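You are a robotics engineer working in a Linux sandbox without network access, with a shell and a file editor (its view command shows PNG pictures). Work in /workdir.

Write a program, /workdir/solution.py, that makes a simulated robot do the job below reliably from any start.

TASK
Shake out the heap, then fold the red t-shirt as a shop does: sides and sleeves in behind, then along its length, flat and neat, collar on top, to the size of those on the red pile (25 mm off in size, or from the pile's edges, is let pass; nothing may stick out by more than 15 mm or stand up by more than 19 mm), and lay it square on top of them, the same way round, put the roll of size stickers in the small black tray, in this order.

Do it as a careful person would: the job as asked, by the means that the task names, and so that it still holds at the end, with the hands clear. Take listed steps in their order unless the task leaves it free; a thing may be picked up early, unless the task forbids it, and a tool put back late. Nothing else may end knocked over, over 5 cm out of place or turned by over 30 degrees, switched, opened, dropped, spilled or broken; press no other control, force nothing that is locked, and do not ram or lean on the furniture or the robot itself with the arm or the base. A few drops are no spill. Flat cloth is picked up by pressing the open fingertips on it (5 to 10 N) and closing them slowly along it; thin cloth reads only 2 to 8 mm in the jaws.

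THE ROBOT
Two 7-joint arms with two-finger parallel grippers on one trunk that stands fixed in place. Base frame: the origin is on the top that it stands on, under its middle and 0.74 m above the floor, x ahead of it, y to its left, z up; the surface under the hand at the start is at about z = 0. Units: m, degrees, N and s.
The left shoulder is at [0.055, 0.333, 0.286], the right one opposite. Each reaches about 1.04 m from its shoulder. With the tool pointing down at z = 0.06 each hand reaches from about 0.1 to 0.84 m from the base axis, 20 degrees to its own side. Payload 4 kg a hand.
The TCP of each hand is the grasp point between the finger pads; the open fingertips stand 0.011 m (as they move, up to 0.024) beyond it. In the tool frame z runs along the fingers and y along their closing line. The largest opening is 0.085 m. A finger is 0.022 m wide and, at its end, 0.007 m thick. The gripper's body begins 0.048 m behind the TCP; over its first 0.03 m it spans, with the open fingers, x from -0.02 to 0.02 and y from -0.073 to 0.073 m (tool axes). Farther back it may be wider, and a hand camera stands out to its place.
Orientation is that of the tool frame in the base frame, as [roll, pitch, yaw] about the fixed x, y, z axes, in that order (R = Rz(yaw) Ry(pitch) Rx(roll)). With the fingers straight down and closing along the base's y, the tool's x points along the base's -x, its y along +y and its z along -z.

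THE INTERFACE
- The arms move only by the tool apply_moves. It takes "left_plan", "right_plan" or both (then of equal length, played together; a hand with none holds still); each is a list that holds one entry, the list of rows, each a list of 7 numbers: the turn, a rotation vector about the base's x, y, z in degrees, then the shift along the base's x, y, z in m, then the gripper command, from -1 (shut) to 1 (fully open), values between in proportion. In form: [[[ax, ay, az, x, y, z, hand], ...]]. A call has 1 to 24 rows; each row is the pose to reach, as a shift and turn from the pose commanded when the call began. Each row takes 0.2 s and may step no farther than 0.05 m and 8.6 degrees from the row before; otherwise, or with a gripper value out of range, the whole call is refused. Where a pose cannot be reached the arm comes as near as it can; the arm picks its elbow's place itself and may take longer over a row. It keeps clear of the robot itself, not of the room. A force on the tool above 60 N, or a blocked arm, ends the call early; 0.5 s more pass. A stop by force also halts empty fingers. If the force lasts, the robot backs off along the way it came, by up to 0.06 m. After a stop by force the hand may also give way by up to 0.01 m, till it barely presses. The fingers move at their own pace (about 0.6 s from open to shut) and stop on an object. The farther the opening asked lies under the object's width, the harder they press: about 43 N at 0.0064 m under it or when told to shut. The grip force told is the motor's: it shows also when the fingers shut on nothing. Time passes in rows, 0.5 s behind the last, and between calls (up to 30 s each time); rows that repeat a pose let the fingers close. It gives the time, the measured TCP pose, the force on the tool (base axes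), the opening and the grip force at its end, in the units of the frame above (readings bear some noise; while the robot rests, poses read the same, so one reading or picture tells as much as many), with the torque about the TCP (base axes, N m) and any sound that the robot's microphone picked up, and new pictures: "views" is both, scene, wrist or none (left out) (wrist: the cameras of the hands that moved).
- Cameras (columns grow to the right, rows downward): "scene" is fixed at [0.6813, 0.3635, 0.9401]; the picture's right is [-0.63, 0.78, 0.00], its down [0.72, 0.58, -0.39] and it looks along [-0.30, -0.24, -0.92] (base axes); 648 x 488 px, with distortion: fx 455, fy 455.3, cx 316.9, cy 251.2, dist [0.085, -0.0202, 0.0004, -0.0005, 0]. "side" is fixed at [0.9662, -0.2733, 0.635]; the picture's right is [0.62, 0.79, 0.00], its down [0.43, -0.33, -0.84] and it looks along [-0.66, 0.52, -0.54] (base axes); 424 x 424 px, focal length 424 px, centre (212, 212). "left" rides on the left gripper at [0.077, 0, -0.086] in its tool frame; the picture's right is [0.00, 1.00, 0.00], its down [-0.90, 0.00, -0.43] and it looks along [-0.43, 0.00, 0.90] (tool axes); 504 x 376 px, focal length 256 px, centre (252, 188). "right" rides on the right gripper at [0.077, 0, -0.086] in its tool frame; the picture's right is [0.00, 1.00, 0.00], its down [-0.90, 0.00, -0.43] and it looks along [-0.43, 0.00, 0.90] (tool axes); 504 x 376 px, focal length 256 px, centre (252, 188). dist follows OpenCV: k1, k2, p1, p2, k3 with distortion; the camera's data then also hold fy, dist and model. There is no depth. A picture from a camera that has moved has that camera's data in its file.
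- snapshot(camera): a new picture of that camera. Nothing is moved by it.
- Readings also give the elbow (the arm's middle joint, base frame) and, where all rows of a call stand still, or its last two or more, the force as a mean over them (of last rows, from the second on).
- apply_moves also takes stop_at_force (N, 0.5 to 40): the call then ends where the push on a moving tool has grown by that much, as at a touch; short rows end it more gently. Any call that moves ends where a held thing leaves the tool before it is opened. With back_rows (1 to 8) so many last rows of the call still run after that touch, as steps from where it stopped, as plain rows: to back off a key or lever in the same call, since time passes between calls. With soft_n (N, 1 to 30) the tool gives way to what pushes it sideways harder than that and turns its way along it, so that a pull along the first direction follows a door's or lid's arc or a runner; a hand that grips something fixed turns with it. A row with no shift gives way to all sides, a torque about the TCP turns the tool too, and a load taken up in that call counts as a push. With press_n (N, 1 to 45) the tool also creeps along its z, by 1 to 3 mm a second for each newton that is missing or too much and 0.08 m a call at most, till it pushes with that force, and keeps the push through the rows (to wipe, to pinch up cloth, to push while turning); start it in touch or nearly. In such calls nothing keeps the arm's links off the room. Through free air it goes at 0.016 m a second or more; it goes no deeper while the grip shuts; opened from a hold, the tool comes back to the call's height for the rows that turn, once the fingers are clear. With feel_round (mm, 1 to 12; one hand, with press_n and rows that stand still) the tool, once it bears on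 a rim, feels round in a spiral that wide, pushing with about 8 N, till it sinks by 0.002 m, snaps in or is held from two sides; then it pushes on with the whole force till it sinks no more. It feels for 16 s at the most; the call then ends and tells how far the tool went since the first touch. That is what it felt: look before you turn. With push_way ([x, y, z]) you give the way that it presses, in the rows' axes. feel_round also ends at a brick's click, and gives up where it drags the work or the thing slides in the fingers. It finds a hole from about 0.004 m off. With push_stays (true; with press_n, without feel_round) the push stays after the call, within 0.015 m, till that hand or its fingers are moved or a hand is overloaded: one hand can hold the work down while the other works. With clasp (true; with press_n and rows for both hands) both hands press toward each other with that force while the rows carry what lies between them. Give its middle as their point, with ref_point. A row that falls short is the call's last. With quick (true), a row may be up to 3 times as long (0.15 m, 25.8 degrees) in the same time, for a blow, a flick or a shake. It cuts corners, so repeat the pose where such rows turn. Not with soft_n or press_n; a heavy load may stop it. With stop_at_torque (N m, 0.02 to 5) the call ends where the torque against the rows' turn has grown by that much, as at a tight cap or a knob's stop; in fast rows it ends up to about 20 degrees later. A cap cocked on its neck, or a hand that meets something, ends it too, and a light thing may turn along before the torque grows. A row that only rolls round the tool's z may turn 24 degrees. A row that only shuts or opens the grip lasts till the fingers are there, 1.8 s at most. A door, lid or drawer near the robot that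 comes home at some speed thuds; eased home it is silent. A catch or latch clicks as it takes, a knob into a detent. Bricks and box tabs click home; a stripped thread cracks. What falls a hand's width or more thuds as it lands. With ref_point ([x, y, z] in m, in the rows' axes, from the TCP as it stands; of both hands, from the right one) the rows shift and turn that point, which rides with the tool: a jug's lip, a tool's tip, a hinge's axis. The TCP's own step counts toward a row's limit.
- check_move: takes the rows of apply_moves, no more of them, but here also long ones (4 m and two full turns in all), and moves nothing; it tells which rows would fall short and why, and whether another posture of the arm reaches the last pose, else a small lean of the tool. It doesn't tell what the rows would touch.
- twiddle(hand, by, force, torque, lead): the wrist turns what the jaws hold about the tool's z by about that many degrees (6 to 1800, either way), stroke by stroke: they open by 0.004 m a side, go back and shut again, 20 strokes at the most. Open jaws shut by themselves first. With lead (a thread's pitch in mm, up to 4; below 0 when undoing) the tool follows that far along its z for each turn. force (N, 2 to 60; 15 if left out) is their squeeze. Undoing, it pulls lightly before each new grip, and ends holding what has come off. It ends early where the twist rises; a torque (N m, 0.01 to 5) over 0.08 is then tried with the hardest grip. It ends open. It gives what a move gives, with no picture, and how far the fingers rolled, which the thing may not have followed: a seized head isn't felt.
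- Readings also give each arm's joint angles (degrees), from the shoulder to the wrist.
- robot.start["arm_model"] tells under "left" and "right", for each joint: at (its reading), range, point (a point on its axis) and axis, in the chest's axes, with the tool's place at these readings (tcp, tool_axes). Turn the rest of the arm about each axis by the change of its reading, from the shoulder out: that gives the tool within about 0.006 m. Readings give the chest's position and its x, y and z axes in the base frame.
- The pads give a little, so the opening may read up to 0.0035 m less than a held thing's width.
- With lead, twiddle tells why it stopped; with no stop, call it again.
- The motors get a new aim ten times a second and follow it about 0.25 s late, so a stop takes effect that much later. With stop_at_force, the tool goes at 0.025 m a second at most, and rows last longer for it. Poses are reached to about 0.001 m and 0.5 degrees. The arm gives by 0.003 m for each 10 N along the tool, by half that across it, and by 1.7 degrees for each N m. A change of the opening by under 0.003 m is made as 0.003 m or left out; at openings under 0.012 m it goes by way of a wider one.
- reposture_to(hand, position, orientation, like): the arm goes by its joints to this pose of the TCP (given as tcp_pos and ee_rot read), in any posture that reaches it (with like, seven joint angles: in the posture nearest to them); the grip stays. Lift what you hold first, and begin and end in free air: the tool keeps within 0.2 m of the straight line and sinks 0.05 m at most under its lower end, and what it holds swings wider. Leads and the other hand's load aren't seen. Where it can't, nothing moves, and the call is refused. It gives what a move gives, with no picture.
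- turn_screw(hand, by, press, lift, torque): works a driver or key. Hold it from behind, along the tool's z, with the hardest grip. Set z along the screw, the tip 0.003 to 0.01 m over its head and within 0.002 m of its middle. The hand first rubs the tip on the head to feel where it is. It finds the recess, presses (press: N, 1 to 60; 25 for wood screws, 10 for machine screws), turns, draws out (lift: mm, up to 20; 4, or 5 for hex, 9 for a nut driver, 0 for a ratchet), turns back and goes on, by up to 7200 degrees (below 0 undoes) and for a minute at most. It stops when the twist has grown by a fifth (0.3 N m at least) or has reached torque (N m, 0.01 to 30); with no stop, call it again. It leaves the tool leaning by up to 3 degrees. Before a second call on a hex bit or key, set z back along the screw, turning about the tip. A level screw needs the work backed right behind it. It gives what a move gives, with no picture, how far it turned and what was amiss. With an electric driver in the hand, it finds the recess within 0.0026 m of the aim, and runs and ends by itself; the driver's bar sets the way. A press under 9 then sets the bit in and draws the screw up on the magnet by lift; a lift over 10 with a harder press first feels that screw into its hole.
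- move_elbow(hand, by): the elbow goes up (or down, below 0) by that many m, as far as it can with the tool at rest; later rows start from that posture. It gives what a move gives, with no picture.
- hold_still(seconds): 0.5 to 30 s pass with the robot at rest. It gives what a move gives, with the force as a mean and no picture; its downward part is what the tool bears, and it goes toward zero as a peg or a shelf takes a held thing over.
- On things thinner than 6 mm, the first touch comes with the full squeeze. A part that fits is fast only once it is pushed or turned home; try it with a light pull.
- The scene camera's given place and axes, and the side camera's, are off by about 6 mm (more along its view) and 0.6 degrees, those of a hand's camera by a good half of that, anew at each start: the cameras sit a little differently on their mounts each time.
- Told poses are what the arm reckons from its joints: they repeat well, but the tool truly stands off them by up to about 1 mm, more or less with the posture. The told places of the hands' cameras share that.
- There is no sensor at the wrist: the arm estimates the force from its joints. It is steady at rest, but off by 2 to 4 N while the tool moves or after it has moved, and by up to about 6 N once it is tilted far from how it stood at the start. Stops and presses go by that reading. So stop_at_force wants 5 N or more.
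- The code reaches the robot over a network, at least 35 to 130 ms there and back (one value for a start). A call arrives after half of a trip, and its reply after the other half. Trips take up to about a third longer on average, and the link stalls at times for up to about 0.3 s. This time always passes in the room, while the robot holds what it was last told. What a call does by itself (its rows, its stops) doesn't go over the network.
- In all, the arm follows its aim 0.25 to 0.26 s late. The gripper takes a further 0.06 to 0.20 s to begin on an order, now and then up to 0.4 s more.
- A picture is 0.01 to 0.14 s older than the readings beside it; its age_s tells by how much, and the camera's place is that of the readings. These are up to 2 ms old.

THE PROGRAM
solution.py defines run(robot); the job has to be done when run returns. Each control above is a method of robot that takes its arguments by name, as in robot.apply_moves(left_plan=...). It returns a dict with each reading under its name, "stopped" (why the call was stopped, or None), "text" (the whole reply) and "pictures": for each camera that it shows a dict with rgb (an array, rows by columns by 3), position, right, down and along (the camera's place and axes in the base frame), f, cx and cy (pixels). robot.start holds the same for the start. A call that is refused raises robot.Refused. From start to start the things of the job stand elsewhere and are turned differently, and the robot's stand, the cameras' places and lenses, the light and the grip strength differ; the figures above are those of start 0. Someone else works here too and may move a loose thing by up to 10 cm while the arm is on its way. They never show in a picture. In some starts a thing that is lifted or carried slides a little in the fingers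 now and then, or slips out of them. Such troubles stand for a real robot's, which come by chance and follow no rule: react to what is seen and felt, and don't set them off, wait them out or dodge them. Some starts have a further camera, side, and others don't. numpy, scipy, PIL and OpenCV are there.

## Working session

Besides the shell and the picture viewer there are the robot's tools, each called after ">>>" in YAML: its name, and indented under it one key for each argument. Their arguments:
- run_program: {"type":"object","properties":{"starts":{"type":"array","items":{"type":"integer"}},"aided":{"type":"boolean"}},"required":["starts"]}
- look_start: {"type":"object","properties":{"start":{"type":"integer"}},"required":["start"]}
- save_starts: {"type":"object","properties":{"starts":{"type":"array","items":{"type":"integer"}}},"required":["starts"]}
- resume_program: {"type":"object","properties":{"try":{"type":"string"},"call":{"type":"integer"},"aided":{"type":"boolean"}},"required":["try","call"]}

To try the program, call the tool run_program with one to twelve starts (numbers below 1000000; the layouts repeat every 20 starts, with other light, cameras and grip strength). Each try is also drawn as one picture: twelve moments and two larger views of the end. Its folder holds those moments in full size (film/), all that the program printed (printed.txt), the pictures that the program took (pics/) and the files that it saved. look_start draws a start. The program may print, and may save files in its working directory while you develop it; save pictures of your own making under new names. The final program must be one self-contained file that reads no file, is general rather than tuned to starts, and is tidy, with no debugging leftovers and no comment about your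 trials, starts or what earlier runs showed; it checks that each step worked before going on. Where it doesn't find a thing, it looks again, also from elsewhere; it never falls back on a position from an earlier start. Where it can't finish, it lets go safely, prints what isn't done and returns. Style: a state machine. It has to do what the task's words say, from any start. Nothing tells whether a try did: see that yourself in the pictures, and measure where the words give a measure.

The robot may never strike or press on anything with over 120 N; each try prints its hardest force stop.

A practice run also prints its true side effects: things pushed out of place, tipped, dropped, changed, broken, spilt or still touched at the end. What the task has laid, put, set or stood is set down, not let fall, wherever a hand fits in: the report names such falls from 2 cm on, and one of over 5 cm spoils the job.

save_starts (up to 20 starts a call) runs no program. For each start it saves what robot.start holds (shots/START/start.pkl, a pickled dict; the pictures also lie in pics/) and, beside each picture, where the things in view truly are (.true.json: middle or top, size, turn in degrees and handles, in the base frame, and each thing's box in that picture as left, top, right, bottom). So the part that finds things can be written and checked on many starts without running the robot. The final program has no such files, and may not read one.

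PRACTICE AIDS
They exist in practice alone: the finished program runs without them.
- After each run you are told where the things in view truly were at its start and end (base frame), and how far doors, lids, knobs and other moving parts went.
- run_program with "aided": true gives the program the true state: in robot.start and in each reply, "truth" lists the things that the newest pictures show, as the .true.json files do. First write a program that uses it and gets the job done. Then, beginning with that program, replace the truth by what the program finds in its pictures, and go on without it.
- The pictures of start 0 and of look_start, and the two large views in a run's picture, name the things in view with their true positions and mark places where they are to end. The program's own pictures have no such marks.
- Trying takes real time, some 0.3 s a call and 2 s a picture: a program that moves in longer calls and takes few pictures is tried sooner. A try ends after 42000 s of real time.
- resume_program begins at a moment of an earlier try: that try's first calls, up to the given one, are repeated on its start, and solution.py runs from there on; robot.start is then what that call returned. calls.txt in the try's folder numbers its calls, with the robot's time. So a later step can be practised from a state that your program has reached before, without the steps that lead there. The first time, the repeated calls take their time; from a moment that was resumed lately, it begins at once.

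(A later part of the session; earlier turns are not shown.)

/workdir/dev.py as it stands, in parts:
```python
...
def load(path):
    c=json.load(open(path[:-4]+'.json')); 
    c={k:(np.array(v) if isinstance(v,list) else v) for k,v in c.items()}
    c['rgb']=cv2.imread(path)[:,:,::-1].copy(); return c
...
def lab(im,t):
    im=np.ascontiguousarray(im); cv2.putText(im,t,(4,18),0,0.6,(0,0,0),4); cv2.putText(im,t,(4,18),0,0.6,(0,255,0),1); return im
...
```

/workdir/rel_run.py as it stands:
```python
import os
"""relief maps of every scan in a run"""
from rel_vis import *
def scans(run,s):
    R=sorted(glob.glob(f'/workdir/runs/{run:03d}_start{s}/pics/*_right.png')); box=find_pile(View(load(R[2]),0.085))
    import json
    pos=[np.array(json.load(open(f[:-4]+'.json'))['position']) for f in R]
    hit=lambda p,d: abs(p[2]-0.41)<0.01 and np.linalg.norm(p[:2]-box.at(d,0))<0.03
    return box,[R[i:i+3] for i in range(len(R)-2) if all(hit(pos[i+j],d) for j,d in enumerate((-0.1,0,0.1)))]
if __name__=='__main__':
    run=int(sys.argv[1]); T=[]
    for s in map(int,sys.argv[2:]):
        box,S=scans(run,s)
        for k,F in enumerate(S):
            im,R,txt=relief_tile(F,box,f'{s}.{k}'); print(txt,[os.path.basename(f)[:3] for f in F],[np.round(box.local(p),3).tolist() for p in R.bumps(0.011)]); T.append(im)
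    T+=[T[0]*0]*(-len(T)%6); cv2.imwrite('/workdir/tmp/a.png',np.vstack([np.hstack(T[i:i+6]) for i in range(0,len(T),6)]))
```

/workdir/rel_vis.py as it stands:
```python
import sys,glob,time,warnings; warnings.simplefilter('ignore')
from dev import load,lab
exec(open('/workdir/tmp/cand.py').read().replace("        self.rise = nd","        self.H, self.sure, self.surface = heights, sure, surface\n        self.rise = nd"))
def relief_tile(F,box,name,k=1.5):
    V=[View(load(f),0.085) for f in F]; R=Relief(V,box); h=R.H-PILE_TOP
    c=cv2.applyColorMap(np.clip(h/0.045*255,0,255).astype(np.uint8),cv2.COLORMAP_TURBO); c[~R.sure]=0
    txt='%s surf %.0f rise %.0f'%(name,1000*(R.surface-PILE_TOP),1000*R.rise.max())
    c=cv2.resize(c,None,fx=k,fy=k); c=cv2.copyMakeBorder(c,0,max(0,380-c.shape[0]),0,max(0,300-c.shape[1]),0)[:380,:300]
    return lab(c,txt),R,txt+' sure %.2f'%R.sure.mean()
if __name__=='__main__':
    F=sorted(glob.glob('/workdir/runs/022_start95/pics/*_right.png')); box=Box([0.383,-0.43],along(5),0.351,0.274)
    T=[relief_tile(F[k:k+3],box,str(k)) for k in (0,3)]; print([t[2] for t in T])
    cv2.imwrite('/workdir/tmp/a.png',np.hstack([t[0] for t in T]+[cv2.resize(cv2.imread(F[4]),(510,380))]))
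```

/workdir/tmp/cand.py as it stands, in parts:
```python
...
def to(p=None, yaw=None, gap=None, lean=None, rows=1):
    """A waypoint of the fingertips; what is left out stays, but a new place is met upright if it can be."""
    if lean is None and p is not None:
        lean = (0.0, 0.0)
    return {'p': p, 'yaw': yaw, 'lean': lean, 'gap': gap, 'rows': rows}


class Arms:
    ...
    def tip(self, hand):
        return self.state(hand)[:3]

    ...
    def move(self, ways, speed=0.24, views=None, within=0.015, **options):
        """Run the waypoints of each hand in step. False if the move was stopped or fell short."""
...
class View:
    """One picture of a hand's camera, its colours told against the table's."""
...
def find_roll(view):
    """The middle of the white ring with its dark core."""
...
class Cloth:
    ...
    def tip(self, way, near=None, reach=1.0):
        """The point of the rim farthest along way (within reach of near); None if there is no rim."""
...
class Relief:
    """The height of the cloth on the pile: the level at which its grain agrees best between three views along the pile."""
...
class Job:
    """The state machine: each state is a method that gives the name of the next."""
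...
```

View /workdir/tmp/a.png

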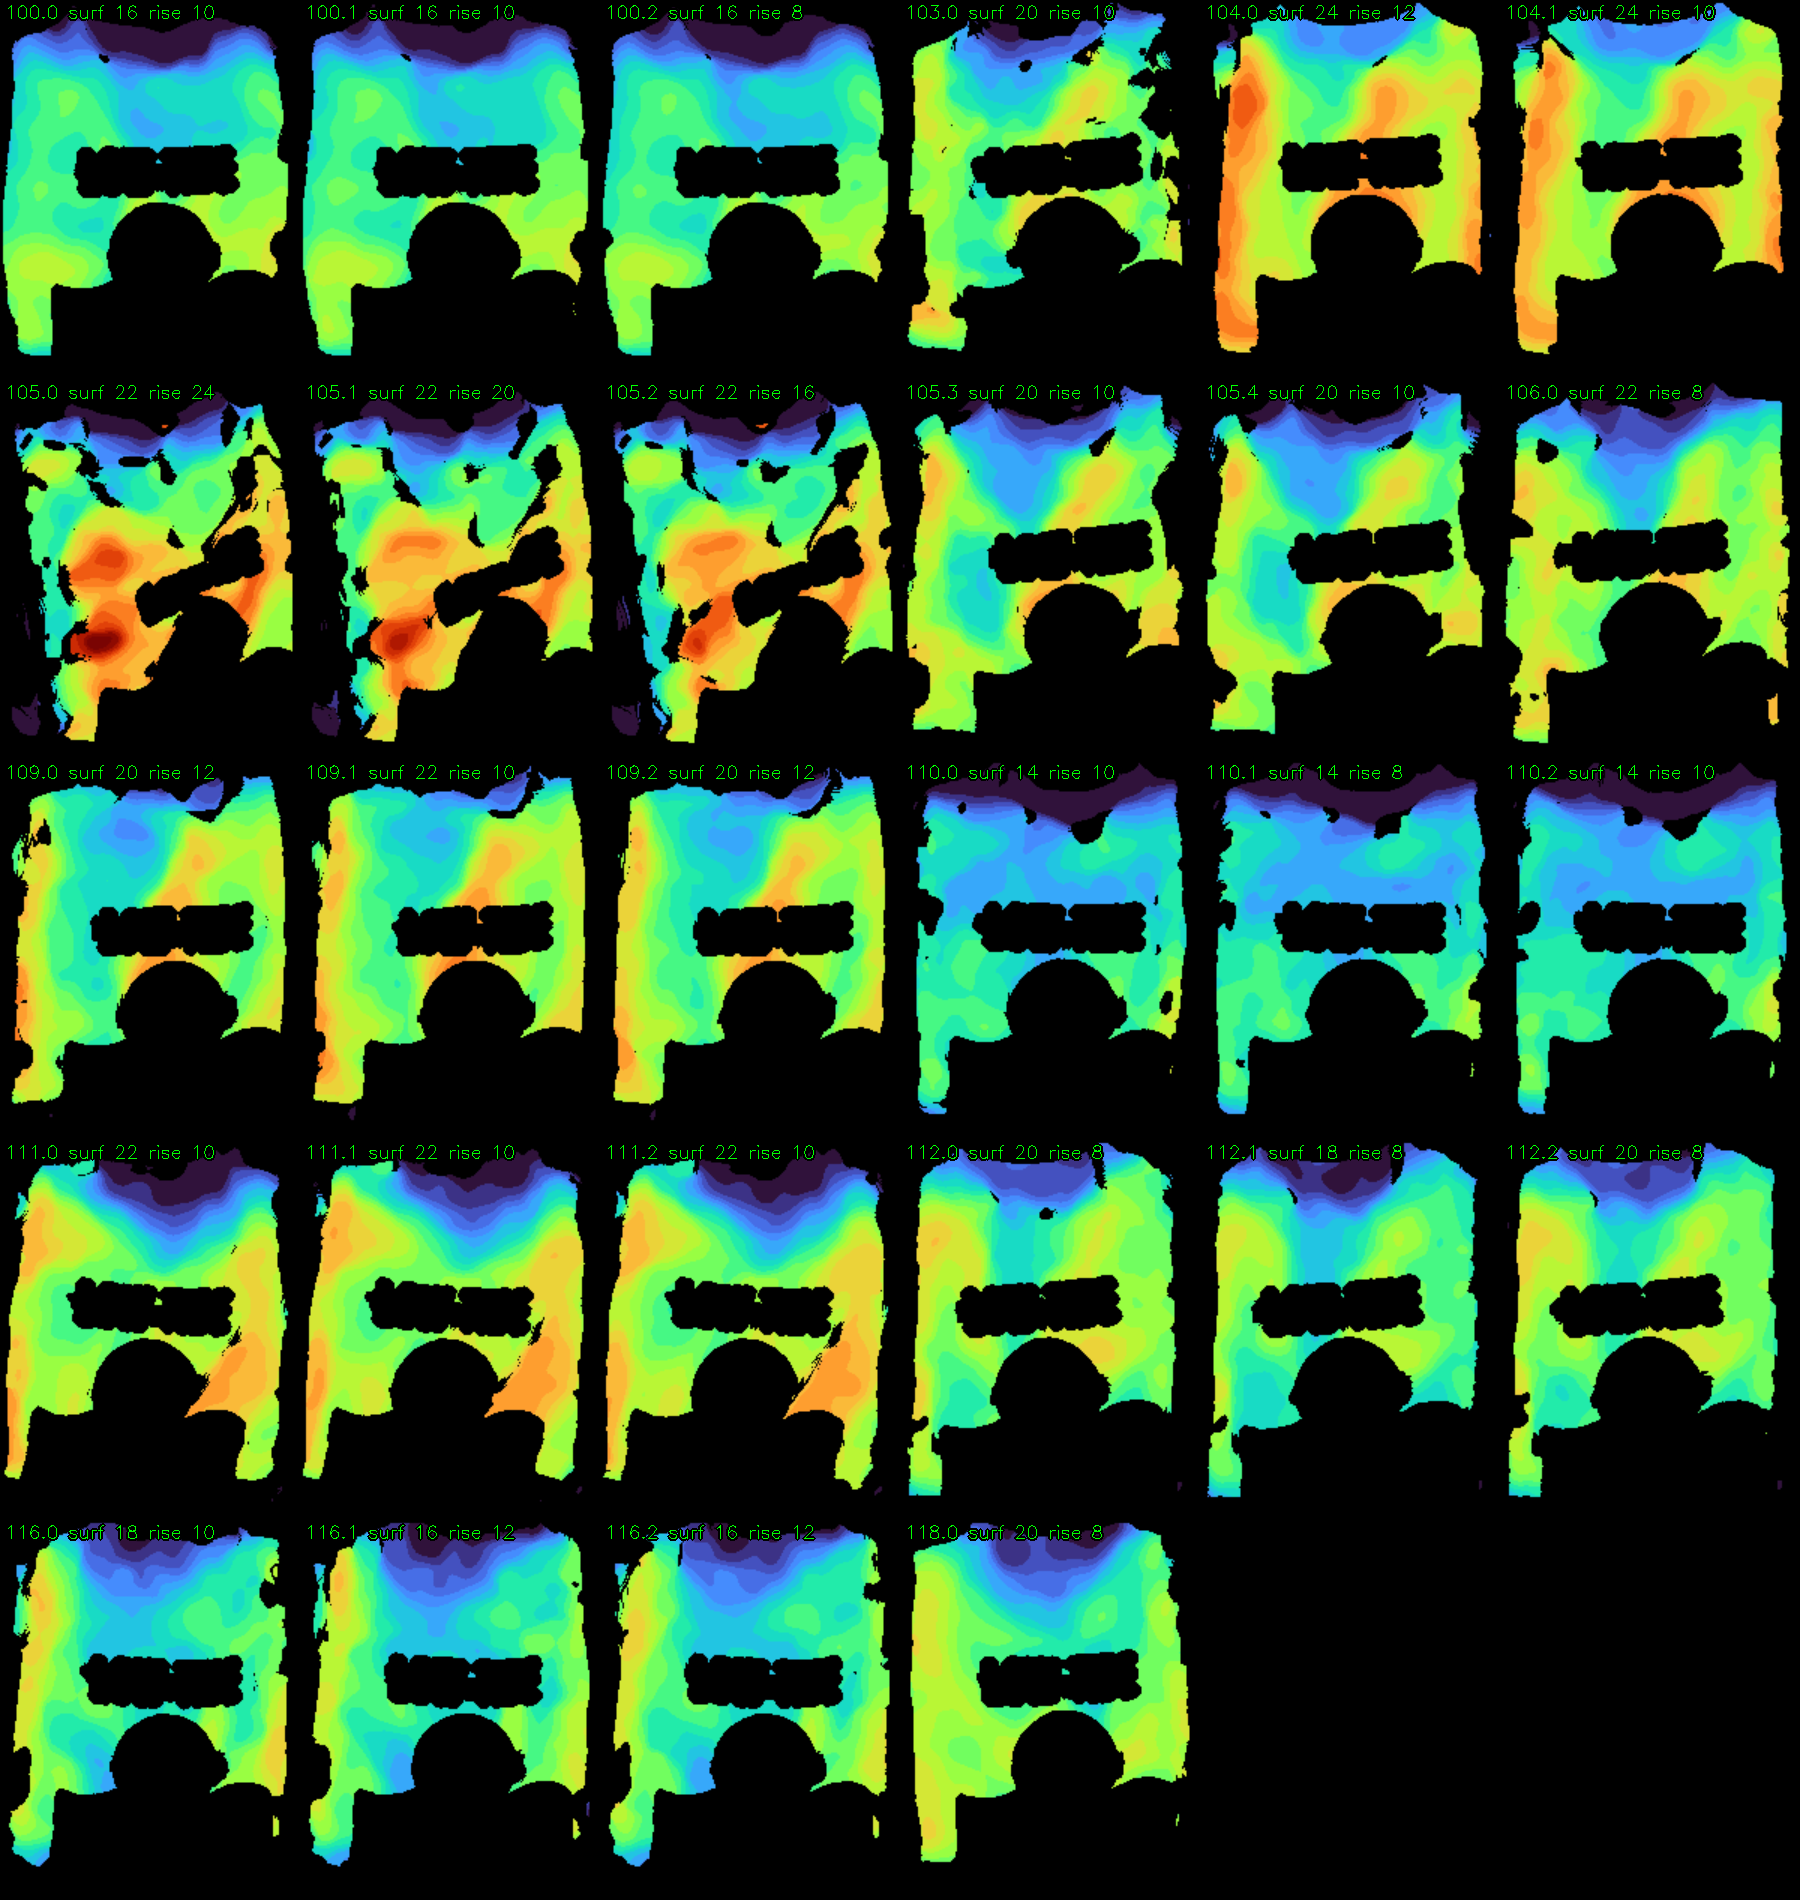

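```bash
cd /workdir
cat runs/023_start114/calls.txt; ls runs/023_start114/pics | grep png; python - <<'EOF'
import glob,cv2,json,numpy as np
from dev import lab,load
exec(open('tmp/cand.py').read())
F=sorted(glob.glob('runs/023_start114/pics/*_left.png'))[2:]; T=[]
for f in F:
    p=load(f); print(f[-12:],p['position'],find_roll(View(p,0.085))); T.append(lab(cv2.resize(cv2.imread(f),None,fx=0.75,fy=0.75),f[-12:-9]))
T+=[T[0]*0]*(-len(T)%4); cv2.imwrite('tmp/a.png',np.vstack([np.hstack(T[i:i+4]) for i in range(0,len(T),4)]))
EOF
```

```text
1 7.9 s reposture_to
2 16.8 s reposture_to
3 18.0 s apply_moves
4 21.1 s apply_moves
5 24.5 s reposture_to
6 27.1 s apply_moves
7 28.7 s apply_moves
8 31.8 s apply_moves
9 34.2 s apply_moves
10 35.4 s apply_moves
11 36.7 s apply_moves
12 39.8 s apply_moves
13 42.3 s apply_moves
14 43.5 s apply_moves
15 45.0 s apply_moves
16 48.1 s apply_moves
17 50.6 s apply_moves
18 51.8 s apply_moves
19 53.3 s apply_moves
20 56.4 s apply_moves
21 58.8 s apply_moves
22 59.8 s apply_moves
000_left.png
000_right.png
000_scene.png
000_side.png
005_left.png
005_right.png
006_left.png
006_right.png
009_left.png
010_left.png
014_left.png
015_left.png
019_left.png
020_left.png
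025_left.png
026_left.png
006_left.png [0.4494 0.3476 0.5605] [0.5475 0.225 ]
009_left.png [0.5197 0.2396 0.3302] [0.5575     0.22428571]
010_left.png [0.6338 0.24   0.1937] [0.55875 0.225  ]
014_left.png [0.5273 0.2231 0.3298] [0.55678571 0.2275    ]
015_left.png [0.6329 0.2432 0.1929] [0.55791667 0.22791667]
019_left.png [0.5261 0.2271 0.329 ] [0.55571429 0.23      ]
020_left.png [0.6316 0.2455 0.1938] [0.5575  0.23125]
025_left.png [0.5251 0.2297 0.3298] [0.555   0.23375]
026_left.png [0.6314 0.2504 0.1921] [0.55625 0.23375]
```

View /workdir/tmp/a.png

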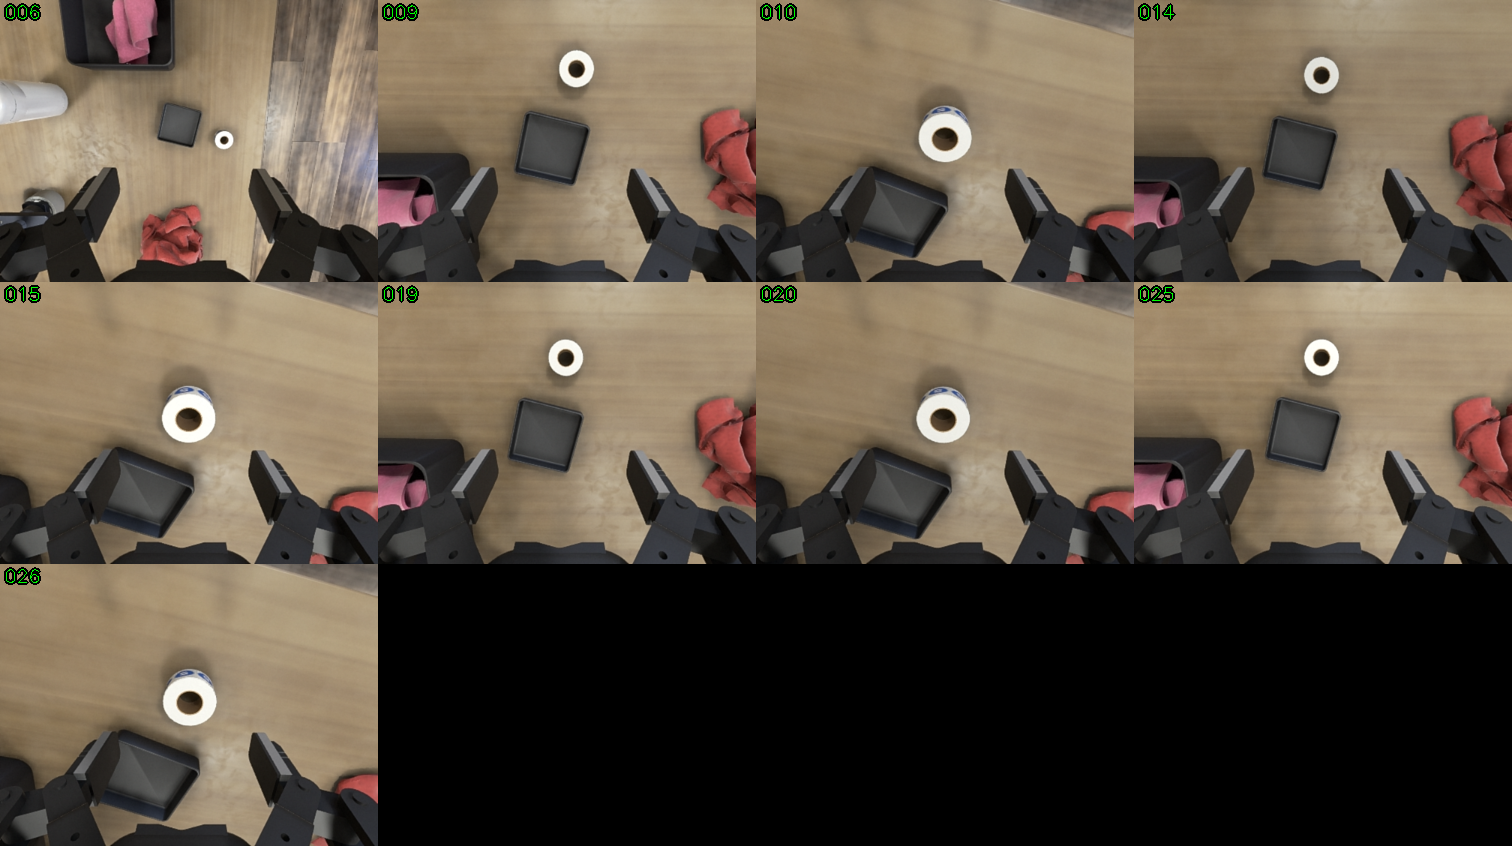

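View /workdir/runs/023_start114/film.png

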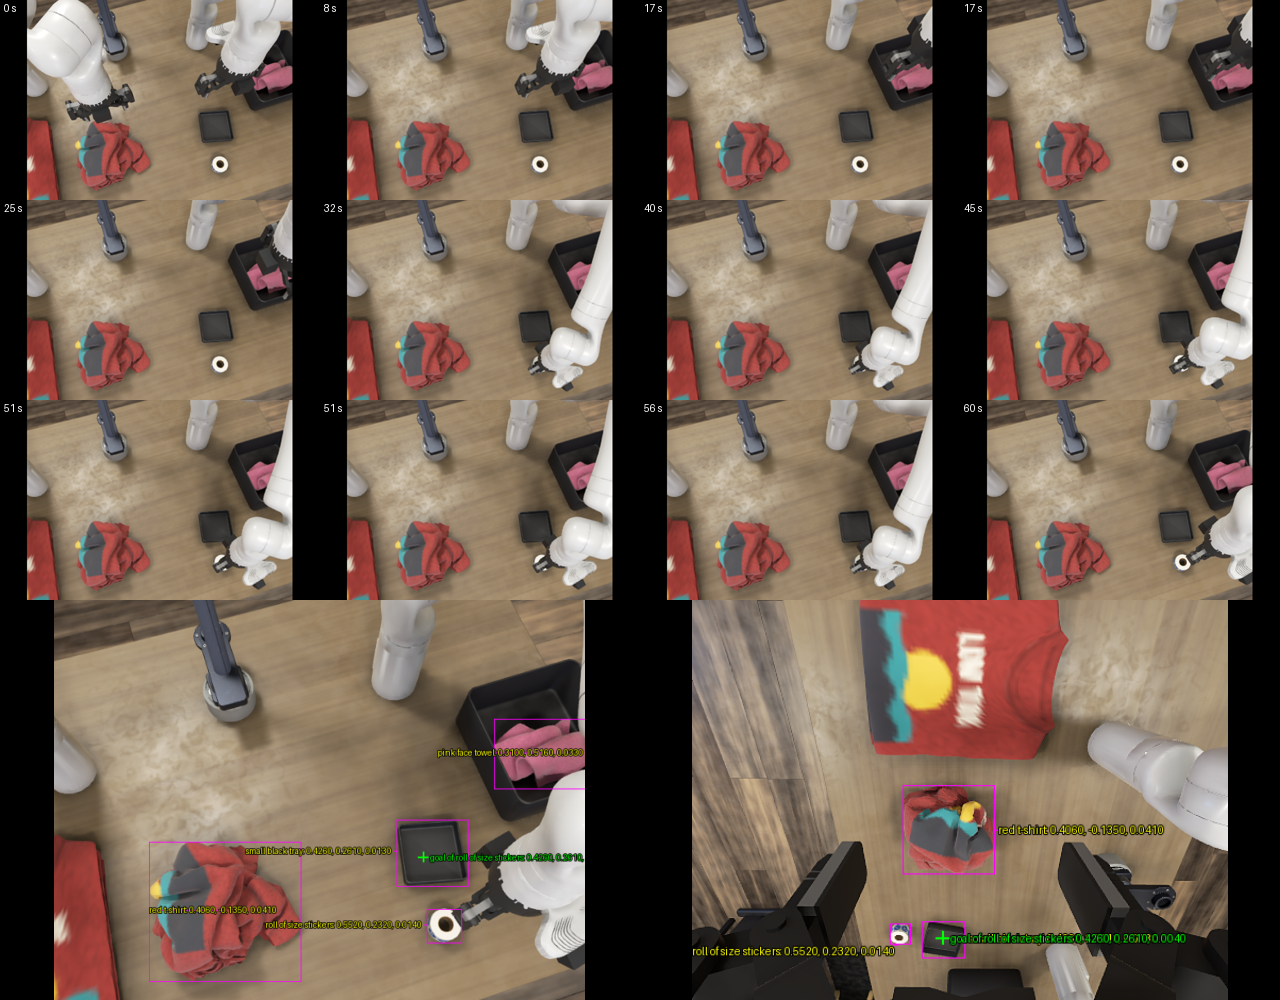

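```bash
cd /workdir; grep -n "def carry_roll" -A32 src/55_small.py; grep -h -i "roll" runs/01[56]_start*/log.txt | grep -v "^==" | cut -c1-200 | head -60; cat > tmp/probe_tail.py <<'EOF'


def run(robot):
    """Probe: readings while the roll is in the jaws."""
    job = Job(robot)
    tell = lambda tag: print(tag, job.arms.reply['left_grip_width'], job.arms.reply['left_gripper_force'], job.arms.reply['left_force'], np.round(job.arms.tip('left'), 4))
    print(robot.start['text'][:1500])
    tell('start')
    for gap in (0.048, 0.045, 0.042, 0.03):
        job.move({'left': to(gap=gap, rows=4)})
        tell(gap)
EOF
cat tmp/cand.py tmp/probe_tail.py > solution.py
```

```text
13:    def carry_roll(self, goal, floor=0.0, rim=0.0):
14-        """Take the roll by its sides and set it down at goal, on a floor behind a rim of these heights."""
15-        self.roll = self.approach(find_roll, self.roll)
16-        far = max((self.roll, goal), key=lambda p: np.linalg.norm(p - SHOULDER['left'][:2]))
17-        yaw, lean = stance('left', above(far, ROLL_GRIP), heading(far - SHOULDER['left'][:2]) + 90, 180)
18-        slant = 0.009 * np.radians(lean)
19-
20-        def at(p, z, **more):
21-            return to(above(p + slant, ROLL_GRIP + z), lean=lean, **more)
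22-
23-        view, = self.look(left=at(self.roll, 0.075, yaw=yaw, gap=WIDE))
24-        roll = find_roll(view)
25-        if roll is None or np.linalg.norm(roll - self.roll) > 0.015:
26-            raise Trouble('the roll has moved')
27-        self.move({'left': [at(roll, 0.0), to(gap=ROLL_SIZE - 0.004, rows=4), to(rows=2)]}, 0.15)
28-        show(self.arms, 'roll')
29-        log('roll grip', self.arms.reply['left_gripper_force'])
30-        held = self.arms.reply['left_gripper_force'] > 8
31-        if held:
32-            distance = np.linalg.norm(roll - goal)
33-            way = [at(roll, 0.009), at(goal + 0.13 * unit(roll - goal), 0.009)] if distance > 0.15 else []
34-            way += [at(goal + min(distance, 0.125) * unit(roll - goal), rim + 0.01), at(goal, rim + 0.01), at(goal, floor + 0.009)]
35-            held = self.move({'left': way}, 0.2)
36-            self.roll = self.arms.tip('left')[:2] - slant
37-        if held:
38-            self.move({'left': at(goal, floor - 0.0005, rows=2)}, 0.1)
39-        self.let_go(['left'], gap=ROLL_SIZE + 0.014, rise=0.08)
40-        if not held:
41-            raise Trouble('the roll was not carried')
42-
43-    def carry_tray(self, goal, way=None):
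44-        """Take the tray by its right wall and set it down at goal, passing in front of the basket."""
45-        tray = self.approach(find_tray, self.tray)
roll t=35.0 real=87 ('l', [0.647, 0.334, 0.009], [-0.4, 0.3, 1.0], 0.0521, -32) ('r', [0.463, -0.344, 0.461], [0.4, -1.5, -0.8], 0.0851, 7) 
roll grip 17.5
roll t=312.6 real=10115 ('l', [0.723, 0.543, 0.01], [1.0, 2.4, 1.0], 0.0521, 32) ('r', [0.36, -0.401, 0.38], [-0.7, -1.3, -0.9], 0.0851, 9) 
roll grip 17.6
roll in tray [0.002, 0.001]
roll t=32.5 real=78 ('l', [0.67, 0.433, 0.008], [1.2, -3.9, -0.8], 0.0515, -24) ('r', [0.487, -0.258, 0.462], [-0.5, -0.1, 0.2], 0.085, 16) 
roll grip 20.5
roll t=303.7 real=10229 ('l', [0.732, 0.641, 0.011], [1.5, -0.2, 1.6], 0.0515, 8) ('r', [0.36, -0.311, 0.381], [-0.9, 0.1, -2.4], 0.085, 9) 
roll grip 20.5
roll in tray [-0.001, 0.001]
roll t=32.2 real=87 ('l', [0.67, 0.409, 0.009], [0.3, 0.1, -0.8], 0.0518, -25) ('r', [0.465, -0.228, 0.463], [-1.2, 1.1, -0.4], 0.0851, 15) 
roll grip 17.8
roll t=31.9 real=82 ('l', [0.691, 0.503, 0.01], [0.2, 0.6, -0.3], 0.052, -2) ('r', [0.452, -0.178, 0.464], [-0.8, -0.9, -0.1], 0.0853, 25) 
roll grip 17.8
roll t=305.9 real=9847 ('l', [0.73, 0.737, 0.01], [0.4, 0.2, -1.6], 0.052, 44) ('r', [0.361, -0.217, 0.382], [-1.2, -1.3, -0.2], 0.0853, 17) 
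roll grip 17.5
roll in tray [-0.0, -0.001]
roll t=31.8 real=85 ('l', [0.668, 0.442, 0.008], [1.4, -1.0, 0.4], 0.0483, -24) ('r', [0.46, -0.229, 0.461], [-0.1, 0.2, 1.4], 0.0853, 12) 
roll grip 0.1
TROUBLE the roll was not carried
roll t=42.4 real=110 ('l', [0.732, 0.519, 0.009], [0.5, -0.9, -0.8], 0.052, -23) ('r', [0.459, -0.229, 0.462], [-0.2, 0.3, 0.6], 0.0853, 12) 
roll grip 18.3
roll t=307.0 real=9677 ('l', [0.732, 0.641, 0.01], [1.0, 0.9, -0.2], 0.052, 39) ('r', [0.36, -0.286, 0.381], [1.5, -1.1, 2.2], 0.0847, 6) 
roll grip 18.0
TROUBLE the roll was not carried
roll t=319.6 real=9731 ('l', [0.674, 0.558, 0.01], [0.4, 1.0, 0.2], 0.0517, 21) ('r', [0.36, -0.286, 0.381], [1.1, -0.6, 2.8], 0.0847, 6) 
roll grip 18.0
roll in tray [-0.002, -0.001]
roll t=35.6 real=92 ('l', [0.696, 0.321, 0.01], [-0.1, -0.9, 0.1], 0.052, -32) ('r', [0.448, -0.348, 0.461], [0.8, 0.6, 1.1], 0.0852, 7) 
roll grip 17.7
roll t=30.6 real=77 ('l', [0.687, 0.427, 0.01], [-0.2, -0.4, 0.6], 0.0521, -26) ('r', [0.482, -0.251, 0.461], [0.6, -1.1, 0.2], 0.0851, 14) 
roll grip 17.8
roll t=311.0 real=10350 ('l', [0.722, 0.642, 0.008], [1.0, -0.9, -1.0], 0.0521, 41) ('r', [0.36, -0.296, 0.38], [0.3, -0.6, 0.0], 0.0851, 8) 
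roll grip 17.6
roll in tray [-0.002, 0.004]
roll t=34.2 real=89 ('l', [0.655, 0.303, 0.009], [-0.5, -0.4, 3.4], 0.0514, -23) ('r', [0.44, -0.349, 0.461], [1.1, -0.3, 3.1], 0.0851, 7) 
roll grip 20.4
TROUBLE the roll was not carried
roll t=48.8 real=125 ('l', [0.691, 0.482, 0.009], [-0.9, 0.3, 1.9], 0.0514, -22) ('r', [0.44, -0.349, 0.461], [1.4, -0.3, 2.4], 0.0851, 7) 
roll grip 17.5
roll t=325.2 real=10062 ('l', [0.731, 0.544, 0.01], [-1.3, 1.0, 1.1], 0.0514, 11) ('r', [0.36, -0.41, 0.38], [0.7, -1.6, 0.4], 0.0851, 11) 
roll grip 20.8
roll in tray [0.001, -0.002]
roll t=33.5 real=83 ('l', [0.555, 0.221, 0.01], [-1.5, 0.0, -2.0], 0.0513, -31) ('r', [0.366, -0.391, 0.461], [0.2, -0.5, -1.1], 0.0853, 4) 
roll grip 18.6
roll t=333.4 real=11111 ('l', [0.63, 0.444, 0.009], [-0.6, -0.5, -0.2], 0.0513, 21) ('r', [0.36, -0.451, 0.381], [0.4, -0.6, -2.1], 0.0853, 45) 
roll grip 18.9
roll in tray [0.003, 0.002]
roll t=35.1 real=90 ('l', [0.655, 0.32, 0.01], [-0.8, -1.0, 0.5], 0.0515, -29) ('r', [0.48, -0.338, 0.461], [1.4, -0.6, -2.3], 0.0851, 6) 
roll grip 18.8
roll t=331.4 real=10900 ('l', [0.728, 0.546, 0.01], [-0.4, -0.7, 0.9], 0.0515, 5) ('r', [0.36, -0.396, 0.38], [3.6, 0.5, -1.4], 0.0851, 5) 
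roll grip 18.8
roll in tray [0.0, 0.002]
roll t=33.0 real=84 ('l', [0.69, 0.431, 0.01], [-0.8, 0.6, 0.3], 0.0515, -26) ('r', [0.478, -0.223, 0.462], [1.7, -0.7, 0.4], 0.0853, 11) 
roll grip 17.3
roll t=325.1 real=10351 ('l', [0.726, 0.643, 0.009], [0.5, 2.2, -0.7], 0.0515, 45) ('r', [0.36, -0.269, 0.379], [-2.3, 0.5, -1.7], 0.0853, 23) 
roll grip 17.2
roll in tray [-0.001, -0.001]
roll t=46.3 real=123 ('l', [0.652, 0.415, 0.011], [0.8, -0.7, 4.1], 0.0533, -25) ('r', [0.469, -0.234, 0.462], [-0.6, 0.3, -0.2], 0.0851, 9) 
roll grip 1.8
```

>>> resume_program:
  try: "023_start114"
  call: 8

```text
start 114: the program ran to its end; ended at 57 s after 4 calls; force stops 0; side effects: band stickers is still touched; picture: runs/024_start114/film.png
truly, at the start (base frame, m): red t-shirt middle [0.406, -0.135, 0.041], its own corners (two of the hem, then the upper outer ends) [[0.501, -0.122, 0.009], [0.398, -0.157, 0.001], [0.492, -0.028, 0.008], [0.481, -0.199, 0.001]], the middle of its top edge [0.3, -0.101, 0.004], 12% lying open; roll of size stickers middle [0.555, 0.221, 0.014], turned 111.0 degrees; band tray top [0.426, 0.261, 0.004], turned 77.0 degrees; small black tray middle [0.426, 0.261, 0.013], turned 77.0 degrees
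truly, at the end (base frame, m): red t-shirt middle [0.406, -0.135, 0.041], its own corners (two of the hem, then the upper outer ends) [[0.501, -0.122, 0.009], [0.398, -0.157, 0.001], [0.492, -0.028, 0.008], [0.481, -0.199, 0.001]], the middle of its top edge [0.3, -0.101, 0.004], 12% lying open; roll of size stickers middle [0.554, 0.224, 0.014], turned 113.0 degrees; band tray top [0.426, 0.261, 0.004], turned 77.0 degrees; small black tray middle [0.426, 0.261, 0.013], turned 77.0 degrees; pink face towel middle [0.31, 0.516, 0.033], its own corners [[0.32, 0.484, 0.007], [0.265, 0.608, 0.027], [0.368, 0.5, 0.007], [0.284, 0.418, 0.043]], 18% lying open; towel basket middle [0.295, 0.52, 0.05], turned 90.0 degrees
clock: 31.8
left_tcp_pos: [0.5586, 0.225, 0.0339]
left_ee_rot: [179.5, 0.0, 11.9]
left_force: [0.2, 1.5, 0.9]
left_mean force: [0.42, 1.4, 0.82]
left_wrist_torque: [-0.4, -0.06, 0.03]
left_grip_width: 0.0509
left_gripper_force: 5.8
left_joint angles: [-7.0, 50.5, -31.2, 92.2, 32.8, 46.5, -49.8]
left_elbow: [0.379, 0.375, 0.5559]
right_tcp_pos: [0.3709, -0.389, 0.485]
right_ee_rot: [-179.7, -11.9, -90.2]
right_force: [0.7, -0.5, 1.7]
right_mean force: [0.69, -0.47, 1.62]
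right_wrist_torque: [0.13, 0.17, -0.06]
right_grip_width: 0.0851
right_gripper_force: 0.2
right_joint angles: [8.0, 0.6, 7.5, 74.4, 12.2, 104.5, -87.5]
right_elbow: [0.0661, -0.3351, 0.7071]
left joints allow a turn about the tool's z of: [250.0, -200.0]
chest position: [-0.0, -0.0001, 0.2859]
chest axes: [[1.0, 0.0, 0.0], [0.0, 1.0, 0.0], [0.0, 0.0, 1.0]]
start 0.0509 5.8 [0.2, 1.5, 0.9] [0.5586 0.2248 0.0099]
0.048 0.0509 5.3 [0.2, 1.9, 1.1] [0.5586 0.2249 0.0099]
0.045 0.0509 20.5 [0.4, 1.9, 0.7] [0.5586 0.2249 0.01  ]
0.042 0.0509 20.6 [0.4, 2.2, 0.8] [0.5586 0.2249 0.01  ]
0.03 0.0509 20.9 [0.4, 2.2, 0.6] [0.5586 0.2249 0.01  ]
```

```bash
cd /workdir; cp tmp/cand.py solution.py
```

```text
(no output)
```

```bash
cd /workdir; ls; ls src; wc -l src/*; cat src/55_small.py
```

```text
__pycache__
build.sh
clr.py
cmpmap.py
dev.py
ed.py
fake.py
far.py
final.py
flat_test.py
hm2.py
hm3.py
hmap.py
kin.py
lint.py
log.txt
mk.sh
mock.py
mock2.py
mont.py
pairs.py
pics
rel_run.py
rel_test.py
rel_vis.py
resume.py
runs
sh.py
shots
solution.py
src
start0
tmp
tops.py
tp.py
variants.json
vis.py
vis2.py
vis3.py
vis4.py
vis5.py
vis6.py
vis7.py
wid.py
10_motion.py
20_vision.py
30_things.py
40_cloth.py
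50_job.py
55_small.py
60_shake.py
70_fold.py
75_length.py
80_stack.py
90_run.py
dbg.py
head.txt
  203 src/10_motion.py
  198 src/20_vision.py
   96 src/30_things.py
  149 src/40_cloth.py
  244 src/50_job.py
   99 src/55_small.py
  173 src/60_shake.py
  156 src/70_fold.py
   87 src/75_length.py
  150 src/80_stack.py
   50 src/90_run.py
   39 src/dbg.py
   13 src/head.txt
 1657 total

    def approach(self, finder, near):
        """Find a small thing and look at it from close by until two looks agree."""
        for _ in range(4):
            found = self.seek(finder, near)
            if found is None:
                break
            last, near = near, getattr(found, 'middle', found)
            if np.linalg.norm(near - last) < 0.04:
                return found
        raise Trouble('the roll or the tray is not found')

    def carry_roll(self, goal, floor=0.0, rim=0.0):
        """Take the roll by its sides and set it down at goal, on a floor behind a rim of these heights."""
        self.roll = self.approach(find_roll, self.roll)
        far = max((self.roll, goal), key=lambda p: np.linalg.norm(p - SHOULDER['left'][:2]))
        yaw, lean = stance('left', above(far, ROLL_GRIP), heading(far - SHOULDER['left'][:2]) + 90, 180)
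        slant = 0.009 * np.radians(lean)

        def at(p, z, **more):
            return to(above(p + slant, ROLL_GRIP + z), lean=lean, **more)

        view, = self.look(left=at(self.roll, 0.075, yaw=yaw, gap=WIDE))
        roll = find_roll(view)
        if roll is None or np.linalg.norm(roll - self.roll) > 0.015:
            raise Trouble('the roll has moved')
        self.move({'left': [at(roll, 0.0), to(gap=ROLL_SIZE - 0.004, rows=4), to(rows=2)]}, 0.15)
        show(self.arms, 'roll')
        log('roll grip', self.arms.reply['left_gripper_force'])
        held = self.arms.reply['left_gripper_force'] > 8
        if held:
            distance = np.linalg.norm(roll - goal)
            way = [at(roll, 0.009), at(goal + 0.13 * unit(roll - goal), 0.009)] if distance > 0.15 else []
            way += [at(goal + min(distance, 0.125) * unit(roll - goal), rim + 0.01), at(goal, rim + 0.01), at(goal, floor + 0.009)]
            held = self.move({'left': way}, 0.2)
            self.roll = self.arms.tip('left')[:2] - slant
        if held:
            self.move({'left': at(goal, floor - 0.0005, rows=2)}, 0.1)
        self.let_go(['left'], gap=ROLL_SIZE + 0.014, rise=0.08)
        if not held:
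            raise Trouble('the roll was not carried')

    def carry_tray(self, goal, way=None):
        """Take the tray by its right wall and set it down at goal, passing in front of the basket."""
        tray = self.approach(find_tray, self.tray)
        self.tray, wall = tray.middle, along(wrap(heading(tray.way), -75, 90))
        turn = 0.0 if way is None else wrap(heading(way) - heading(tray.way), 0, 90)
        reach = TRAY_SIZE / 2 - 0.002
        begin, end = tray.middle + reach * wall, goal + reach * along(heading(wall) + turn)
        yaw = heading(wall) + 270
        leans = [least_lean('left', above(p, 0.01), way=normal(wall)) for p in (begin, end)]
        lean = max([np.zeros(2)] + [v for v in leans if v is not None], key=np.linalg.norm)
        self.move({'left': to(above(begin, 0.11), yaw, 0.034, lean)}, FAST)
        self.move({'left': [to(above(begin, 0.011), lean=lean), to(gap=0.0, rows=3), to(rows=2)]}, 0.15)
        show(self.arms, 'tray')
        held = self.holds('left')
        if held:
            self.tray_home = self.tray_home or tray
            self.undone['tray'] = 'the tray is not back in its place'
            corner = np.array([max(begin[0], end[0]), min(begin[1], end[1])])
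            held = self.move({'left': [to(above(begin, 0.018), lean=lean), to(above(corner, 0.018), lean=lean),
                                       to(above(end, 0.018), yaw + turn, lean=lean), to(above(end, 0.011), lean=lean, rows=2)]}, 0.2)
            self.tray = self.arms.tip('left')[:2] - reach * wall
        self.let_go(['left'])
        if not held:
            raise Trouble('the tray was not carried')

    def clear_roll(self):
        """Set the roll aside, beside the basket, to make room for the shirt."""
        self.carry_roll(np.array([self.table_edge - 0.05, self.basket[1] + 0.04]))
        return 'clear_tray'

    def clear_tray(self):
        self.carry_tray(np.array([self.table_edge - 0.172, self.basket[1] + 0.095]))
        return 'gather'

    def return_tray(self):
        self.carry_tray(self.tray_home.middle, self.tray_home.way)
        self.tray = self.approach(find_tray, self.tray).middle
        log('tray back', self.tray - self.tray_home.middle)
        if np.linalg.norm(self.tray - self.tray_home.middle) > 0.025:
            raise Trouble('the tray does not stand where it stood')
        self.undone.pop('tray', None)
        return 'stow_roll' if self.stacked else 'leave'

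    def stow_roll(self):
        self.carry_roll(self.tray, 0.004, TRAY_TOP)
        return 'check_roll'

    def check_roll(self):
        self.roll = self.approach(find_roll, self.roll)
        view, = self.views(['left'])
        tray = find_tray(view) or self.approach(find_tray, self.tray)
        self.tray = tray.middle
        log('roll in tray', tray.local(self.roll))
        if np.abs(tray.local(self.roll)).max() > (TRAY_SIZE - ROLL_SIZE) / 2:
            raise Trouble('the roll is not in the tray', 'stow_roll')
        del self.undone['roll']
        return 'leave'
```

```bash
cd /workdir; wc -l solution.py; cat final.py; grep -n "def \|^class " solution.py
```

```text
1550 solution.py
"""Builds the tidy solution.py from src/."""
import glob, re, ast, sys
text = open('/workdir/src/head.txt').read() + ''.join(open(f).read() for f in sorted(glob.glob('/workdir/src/[1-9]*.py')))
text = text.replace(" or VARIANT.pop('other', 0)", '')
text = re.sub(r"VARIANT\.get\('(?!late|stop)\w+', ([-0-9.]+)\)", r'\1', text)
keep = [l for l in text.split('\n') if not re.match(r"\s*(log|show|remember)\(|\s*state = restore", l) and 'VARIANT' not in l and not l.startswith('DEFAULT')]
text = '\n'.join(keep).rstrip('\n') + '\n'
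ast.parse(text)
open(sys.argv[1] if len(sys.argv) > 1 else '/workdir/solution.py', 'w').write(text)
print(len(keep), 'lines')
32:def unit(v):
37:def heading(v):
41:def along(degrees):
45:def normal(v):
49:def wrap(angle, centre=0.0, period=360.0):
53:def above(p, z):
57:def tool_rotation(yaw, lean):
63:def reaches(hand, p, leans):
79:def least_lean(hand, p, lean=(0.0, 0.0), way=None):
88:def wrist_roll(hand, p, yaw, lean):
94:def to(p=None, yaw=None, gap=None, lean=None, rows=1):
101:class Arms:
104:    def __init__(self, robot):
109:    def width(self, hand):
112:    def force(self, hand):
115:    def tcp(self, hand):
119:    def state(self, hand):
127:    def tip(self, hand):
130:    def unwind(self, hand, state):
138:    def keep_elbow_up(self, hand):
150:    def pose(hand, state):
155:    def leg(self, begin, end, step, turn, least):
168:    def move(self, ways, speed=0.24, views=None, within=0.015, **options):
194:    def play(self, rows, scale, views, options):
227:def cells(points):
232:def sample(layer, points):
237:def disc(radius):
242:def morph(mask, operation, radius):
246:def polygon(points):
252:def blobs(mask, least_area):
259:def outline(mask):
264:def filled(mask):
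269:def area(mask):
273:class View:
276:    def __init__(self, picture, gap):
290:    def tones(rgb):
295:    def pixels(self, points):
299:    def grain(self):
305:    def shadow(self, points, z=0.0):
310:    def hide(self, points, radius=0.0):
321:    def plan(self, z=0.0):
329:class Plan:
332:    def __init__(self, colour, seen, slant):
343:    def merge(plans):
349:    def cloth(self):
358:class Box:
361:    def __init__(self, middle, way, length, width):
365:    def around(mask, way):
374:    def at(self, down, across):
377:    def local(self, points):
380:    def corners(self, margin=0.0):
384:    def distance(self, points):
388:    def edge(self, mask, seen, axis, sign, reach=0.05, span=0.8):
400:    def fitted(self, mask, seen):
416:def find_roll(view):
422:    def mean(layer, inner, outer):
437:def find_tray(view):
462:def find_basket(view, tray):
476:def find_table_edge(view):
491:def find_print(plan):
504:def find_pile(view):
518:def trace(corners, side=1, step=0.01):
526:def frame_through(marks, places):
533:def cuff_of(frame):
538:class Cloth:
541:    def __init__(self, views, region, z=0.003):
558:    def fit(self, shape, guess, shift, turn):
574:    def tip(self, way, near=None, reach=1.0):
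583:    def inward(self, point, radius=0.04):
588:    def lobes(self):
598:    def ink(self):
603:    def shows_print(self):
606:    def spill(self, shirt):
611:    def strays(self, box):
616:class Relief:
619:    def __init__(self, views, pile):
633:    def is_red(self, view, heights):
639:    def sweep(self, view, shift=0.0):
646:    def agreement(firsts, seconds):
647:        def near(layer):
652:    def bumps(self, height):
683:class Trouble(Exception):
686:    def __init__(self, what, state=None):
691:def peer(hand, spot, height, yaw):
702:def stance(hand, p, closing, usual=None, wanted=(0.0, 0.0), tilt=0.0):
723:class Job:
726:    def __init__(self, robot):
745:    def views(self, hands, hide_pile=True):
759:    def without_pile(self, view):
763:    def look(self, hide_pile=True, **ways):
776:    def bench(self):
780:    def pile_side(self):
785:    def holds(self, hand):
788:    def holder(self):
791:    def pinch(self, grips, anchors=None, force=7):
808:    def take_edges(self, **bites):
832:    def carry(self, stations, speed, **options):
837:    def carry_on(self, stations, speed, **options):
841:    def swing(self, stations, speed):
846:    def lift(self, stations, speed, keeper=None, state=None):
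857:    def let_go(self, hands, gap=0.025, rise=0.07):
867:    def lifted(self, hand, z=0.2):
872:    def survey(self):
877:    def find_things(self):
892:    def seek(self, finder, near):
901:    def approach(self, finder, near):
912:    def carry_roll(self, goal, floor=0.0, rim=0.0):
919:        def at(p, z, **more):
940:    def carry_tray(self, goal, way=None):
964:    def clear_roll(self):
969:    def clear_tray(self):
973:    def return_tray(self):
981:    def stow_roll(self):
985:    def check_roll(self):
997:    def middle_y(self):
1000:    def overview(self, centre, spread=0.26, skew=0.0, z=0.40):
1005:    def stand_aside(self, hand):
1010:    def take_tip(self, hand, tip, outward, usual=None):
1025:    def gather(self):
1041:    def outermost(self, cloth):
1050:    def raised(self, hand, z=0.25):
1054:    def shake(self):
1084:    def spread(self):
1088:        def station(x, z, aside=0.0, slack=0.0):
1103:    def take_shoulder(self):
1131:    def half_width(self):
1134:    def keep_one_hold(self):
1143:    def lay_down(self, hand):
1151:    def start_over(self):
1160:    def near_line(self):
1164:    def collar_line(self):
1168:        def room(y):
1176:    def turn_over(self):
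1180:        def station(x, z, slack=0.0, ahead=0.0):
1196:    def fold_near(self):
1211:        def station(x, z):
1225:    def see_shirt(self, across=-0.08):
1230:    def pull_sleeve_in(self, over):
1241:    def take_far_side(self, cloth, way, cuff):
1265:    def fold_far(self):
1300:    def fold_length(self):
1330:        def station(crease, share, z):
1335:        def carry(stations, back=None, **options):
1358:    def draw_back(self):
1377:    def see_packet(self):
1402:    def take_packet(self, cloth):
1418:    def stack(self):
1428:        def station(middle, z, share):
1451:    def pat(self, places):
1466:    def flatten(self):
1486:    def inspect(self):
1499:    def take_off(self):
1514:    def give_up(self):
1526:    def leave(self):
1530:    def after(self, state, trouble):
1543:def run(robot):
```

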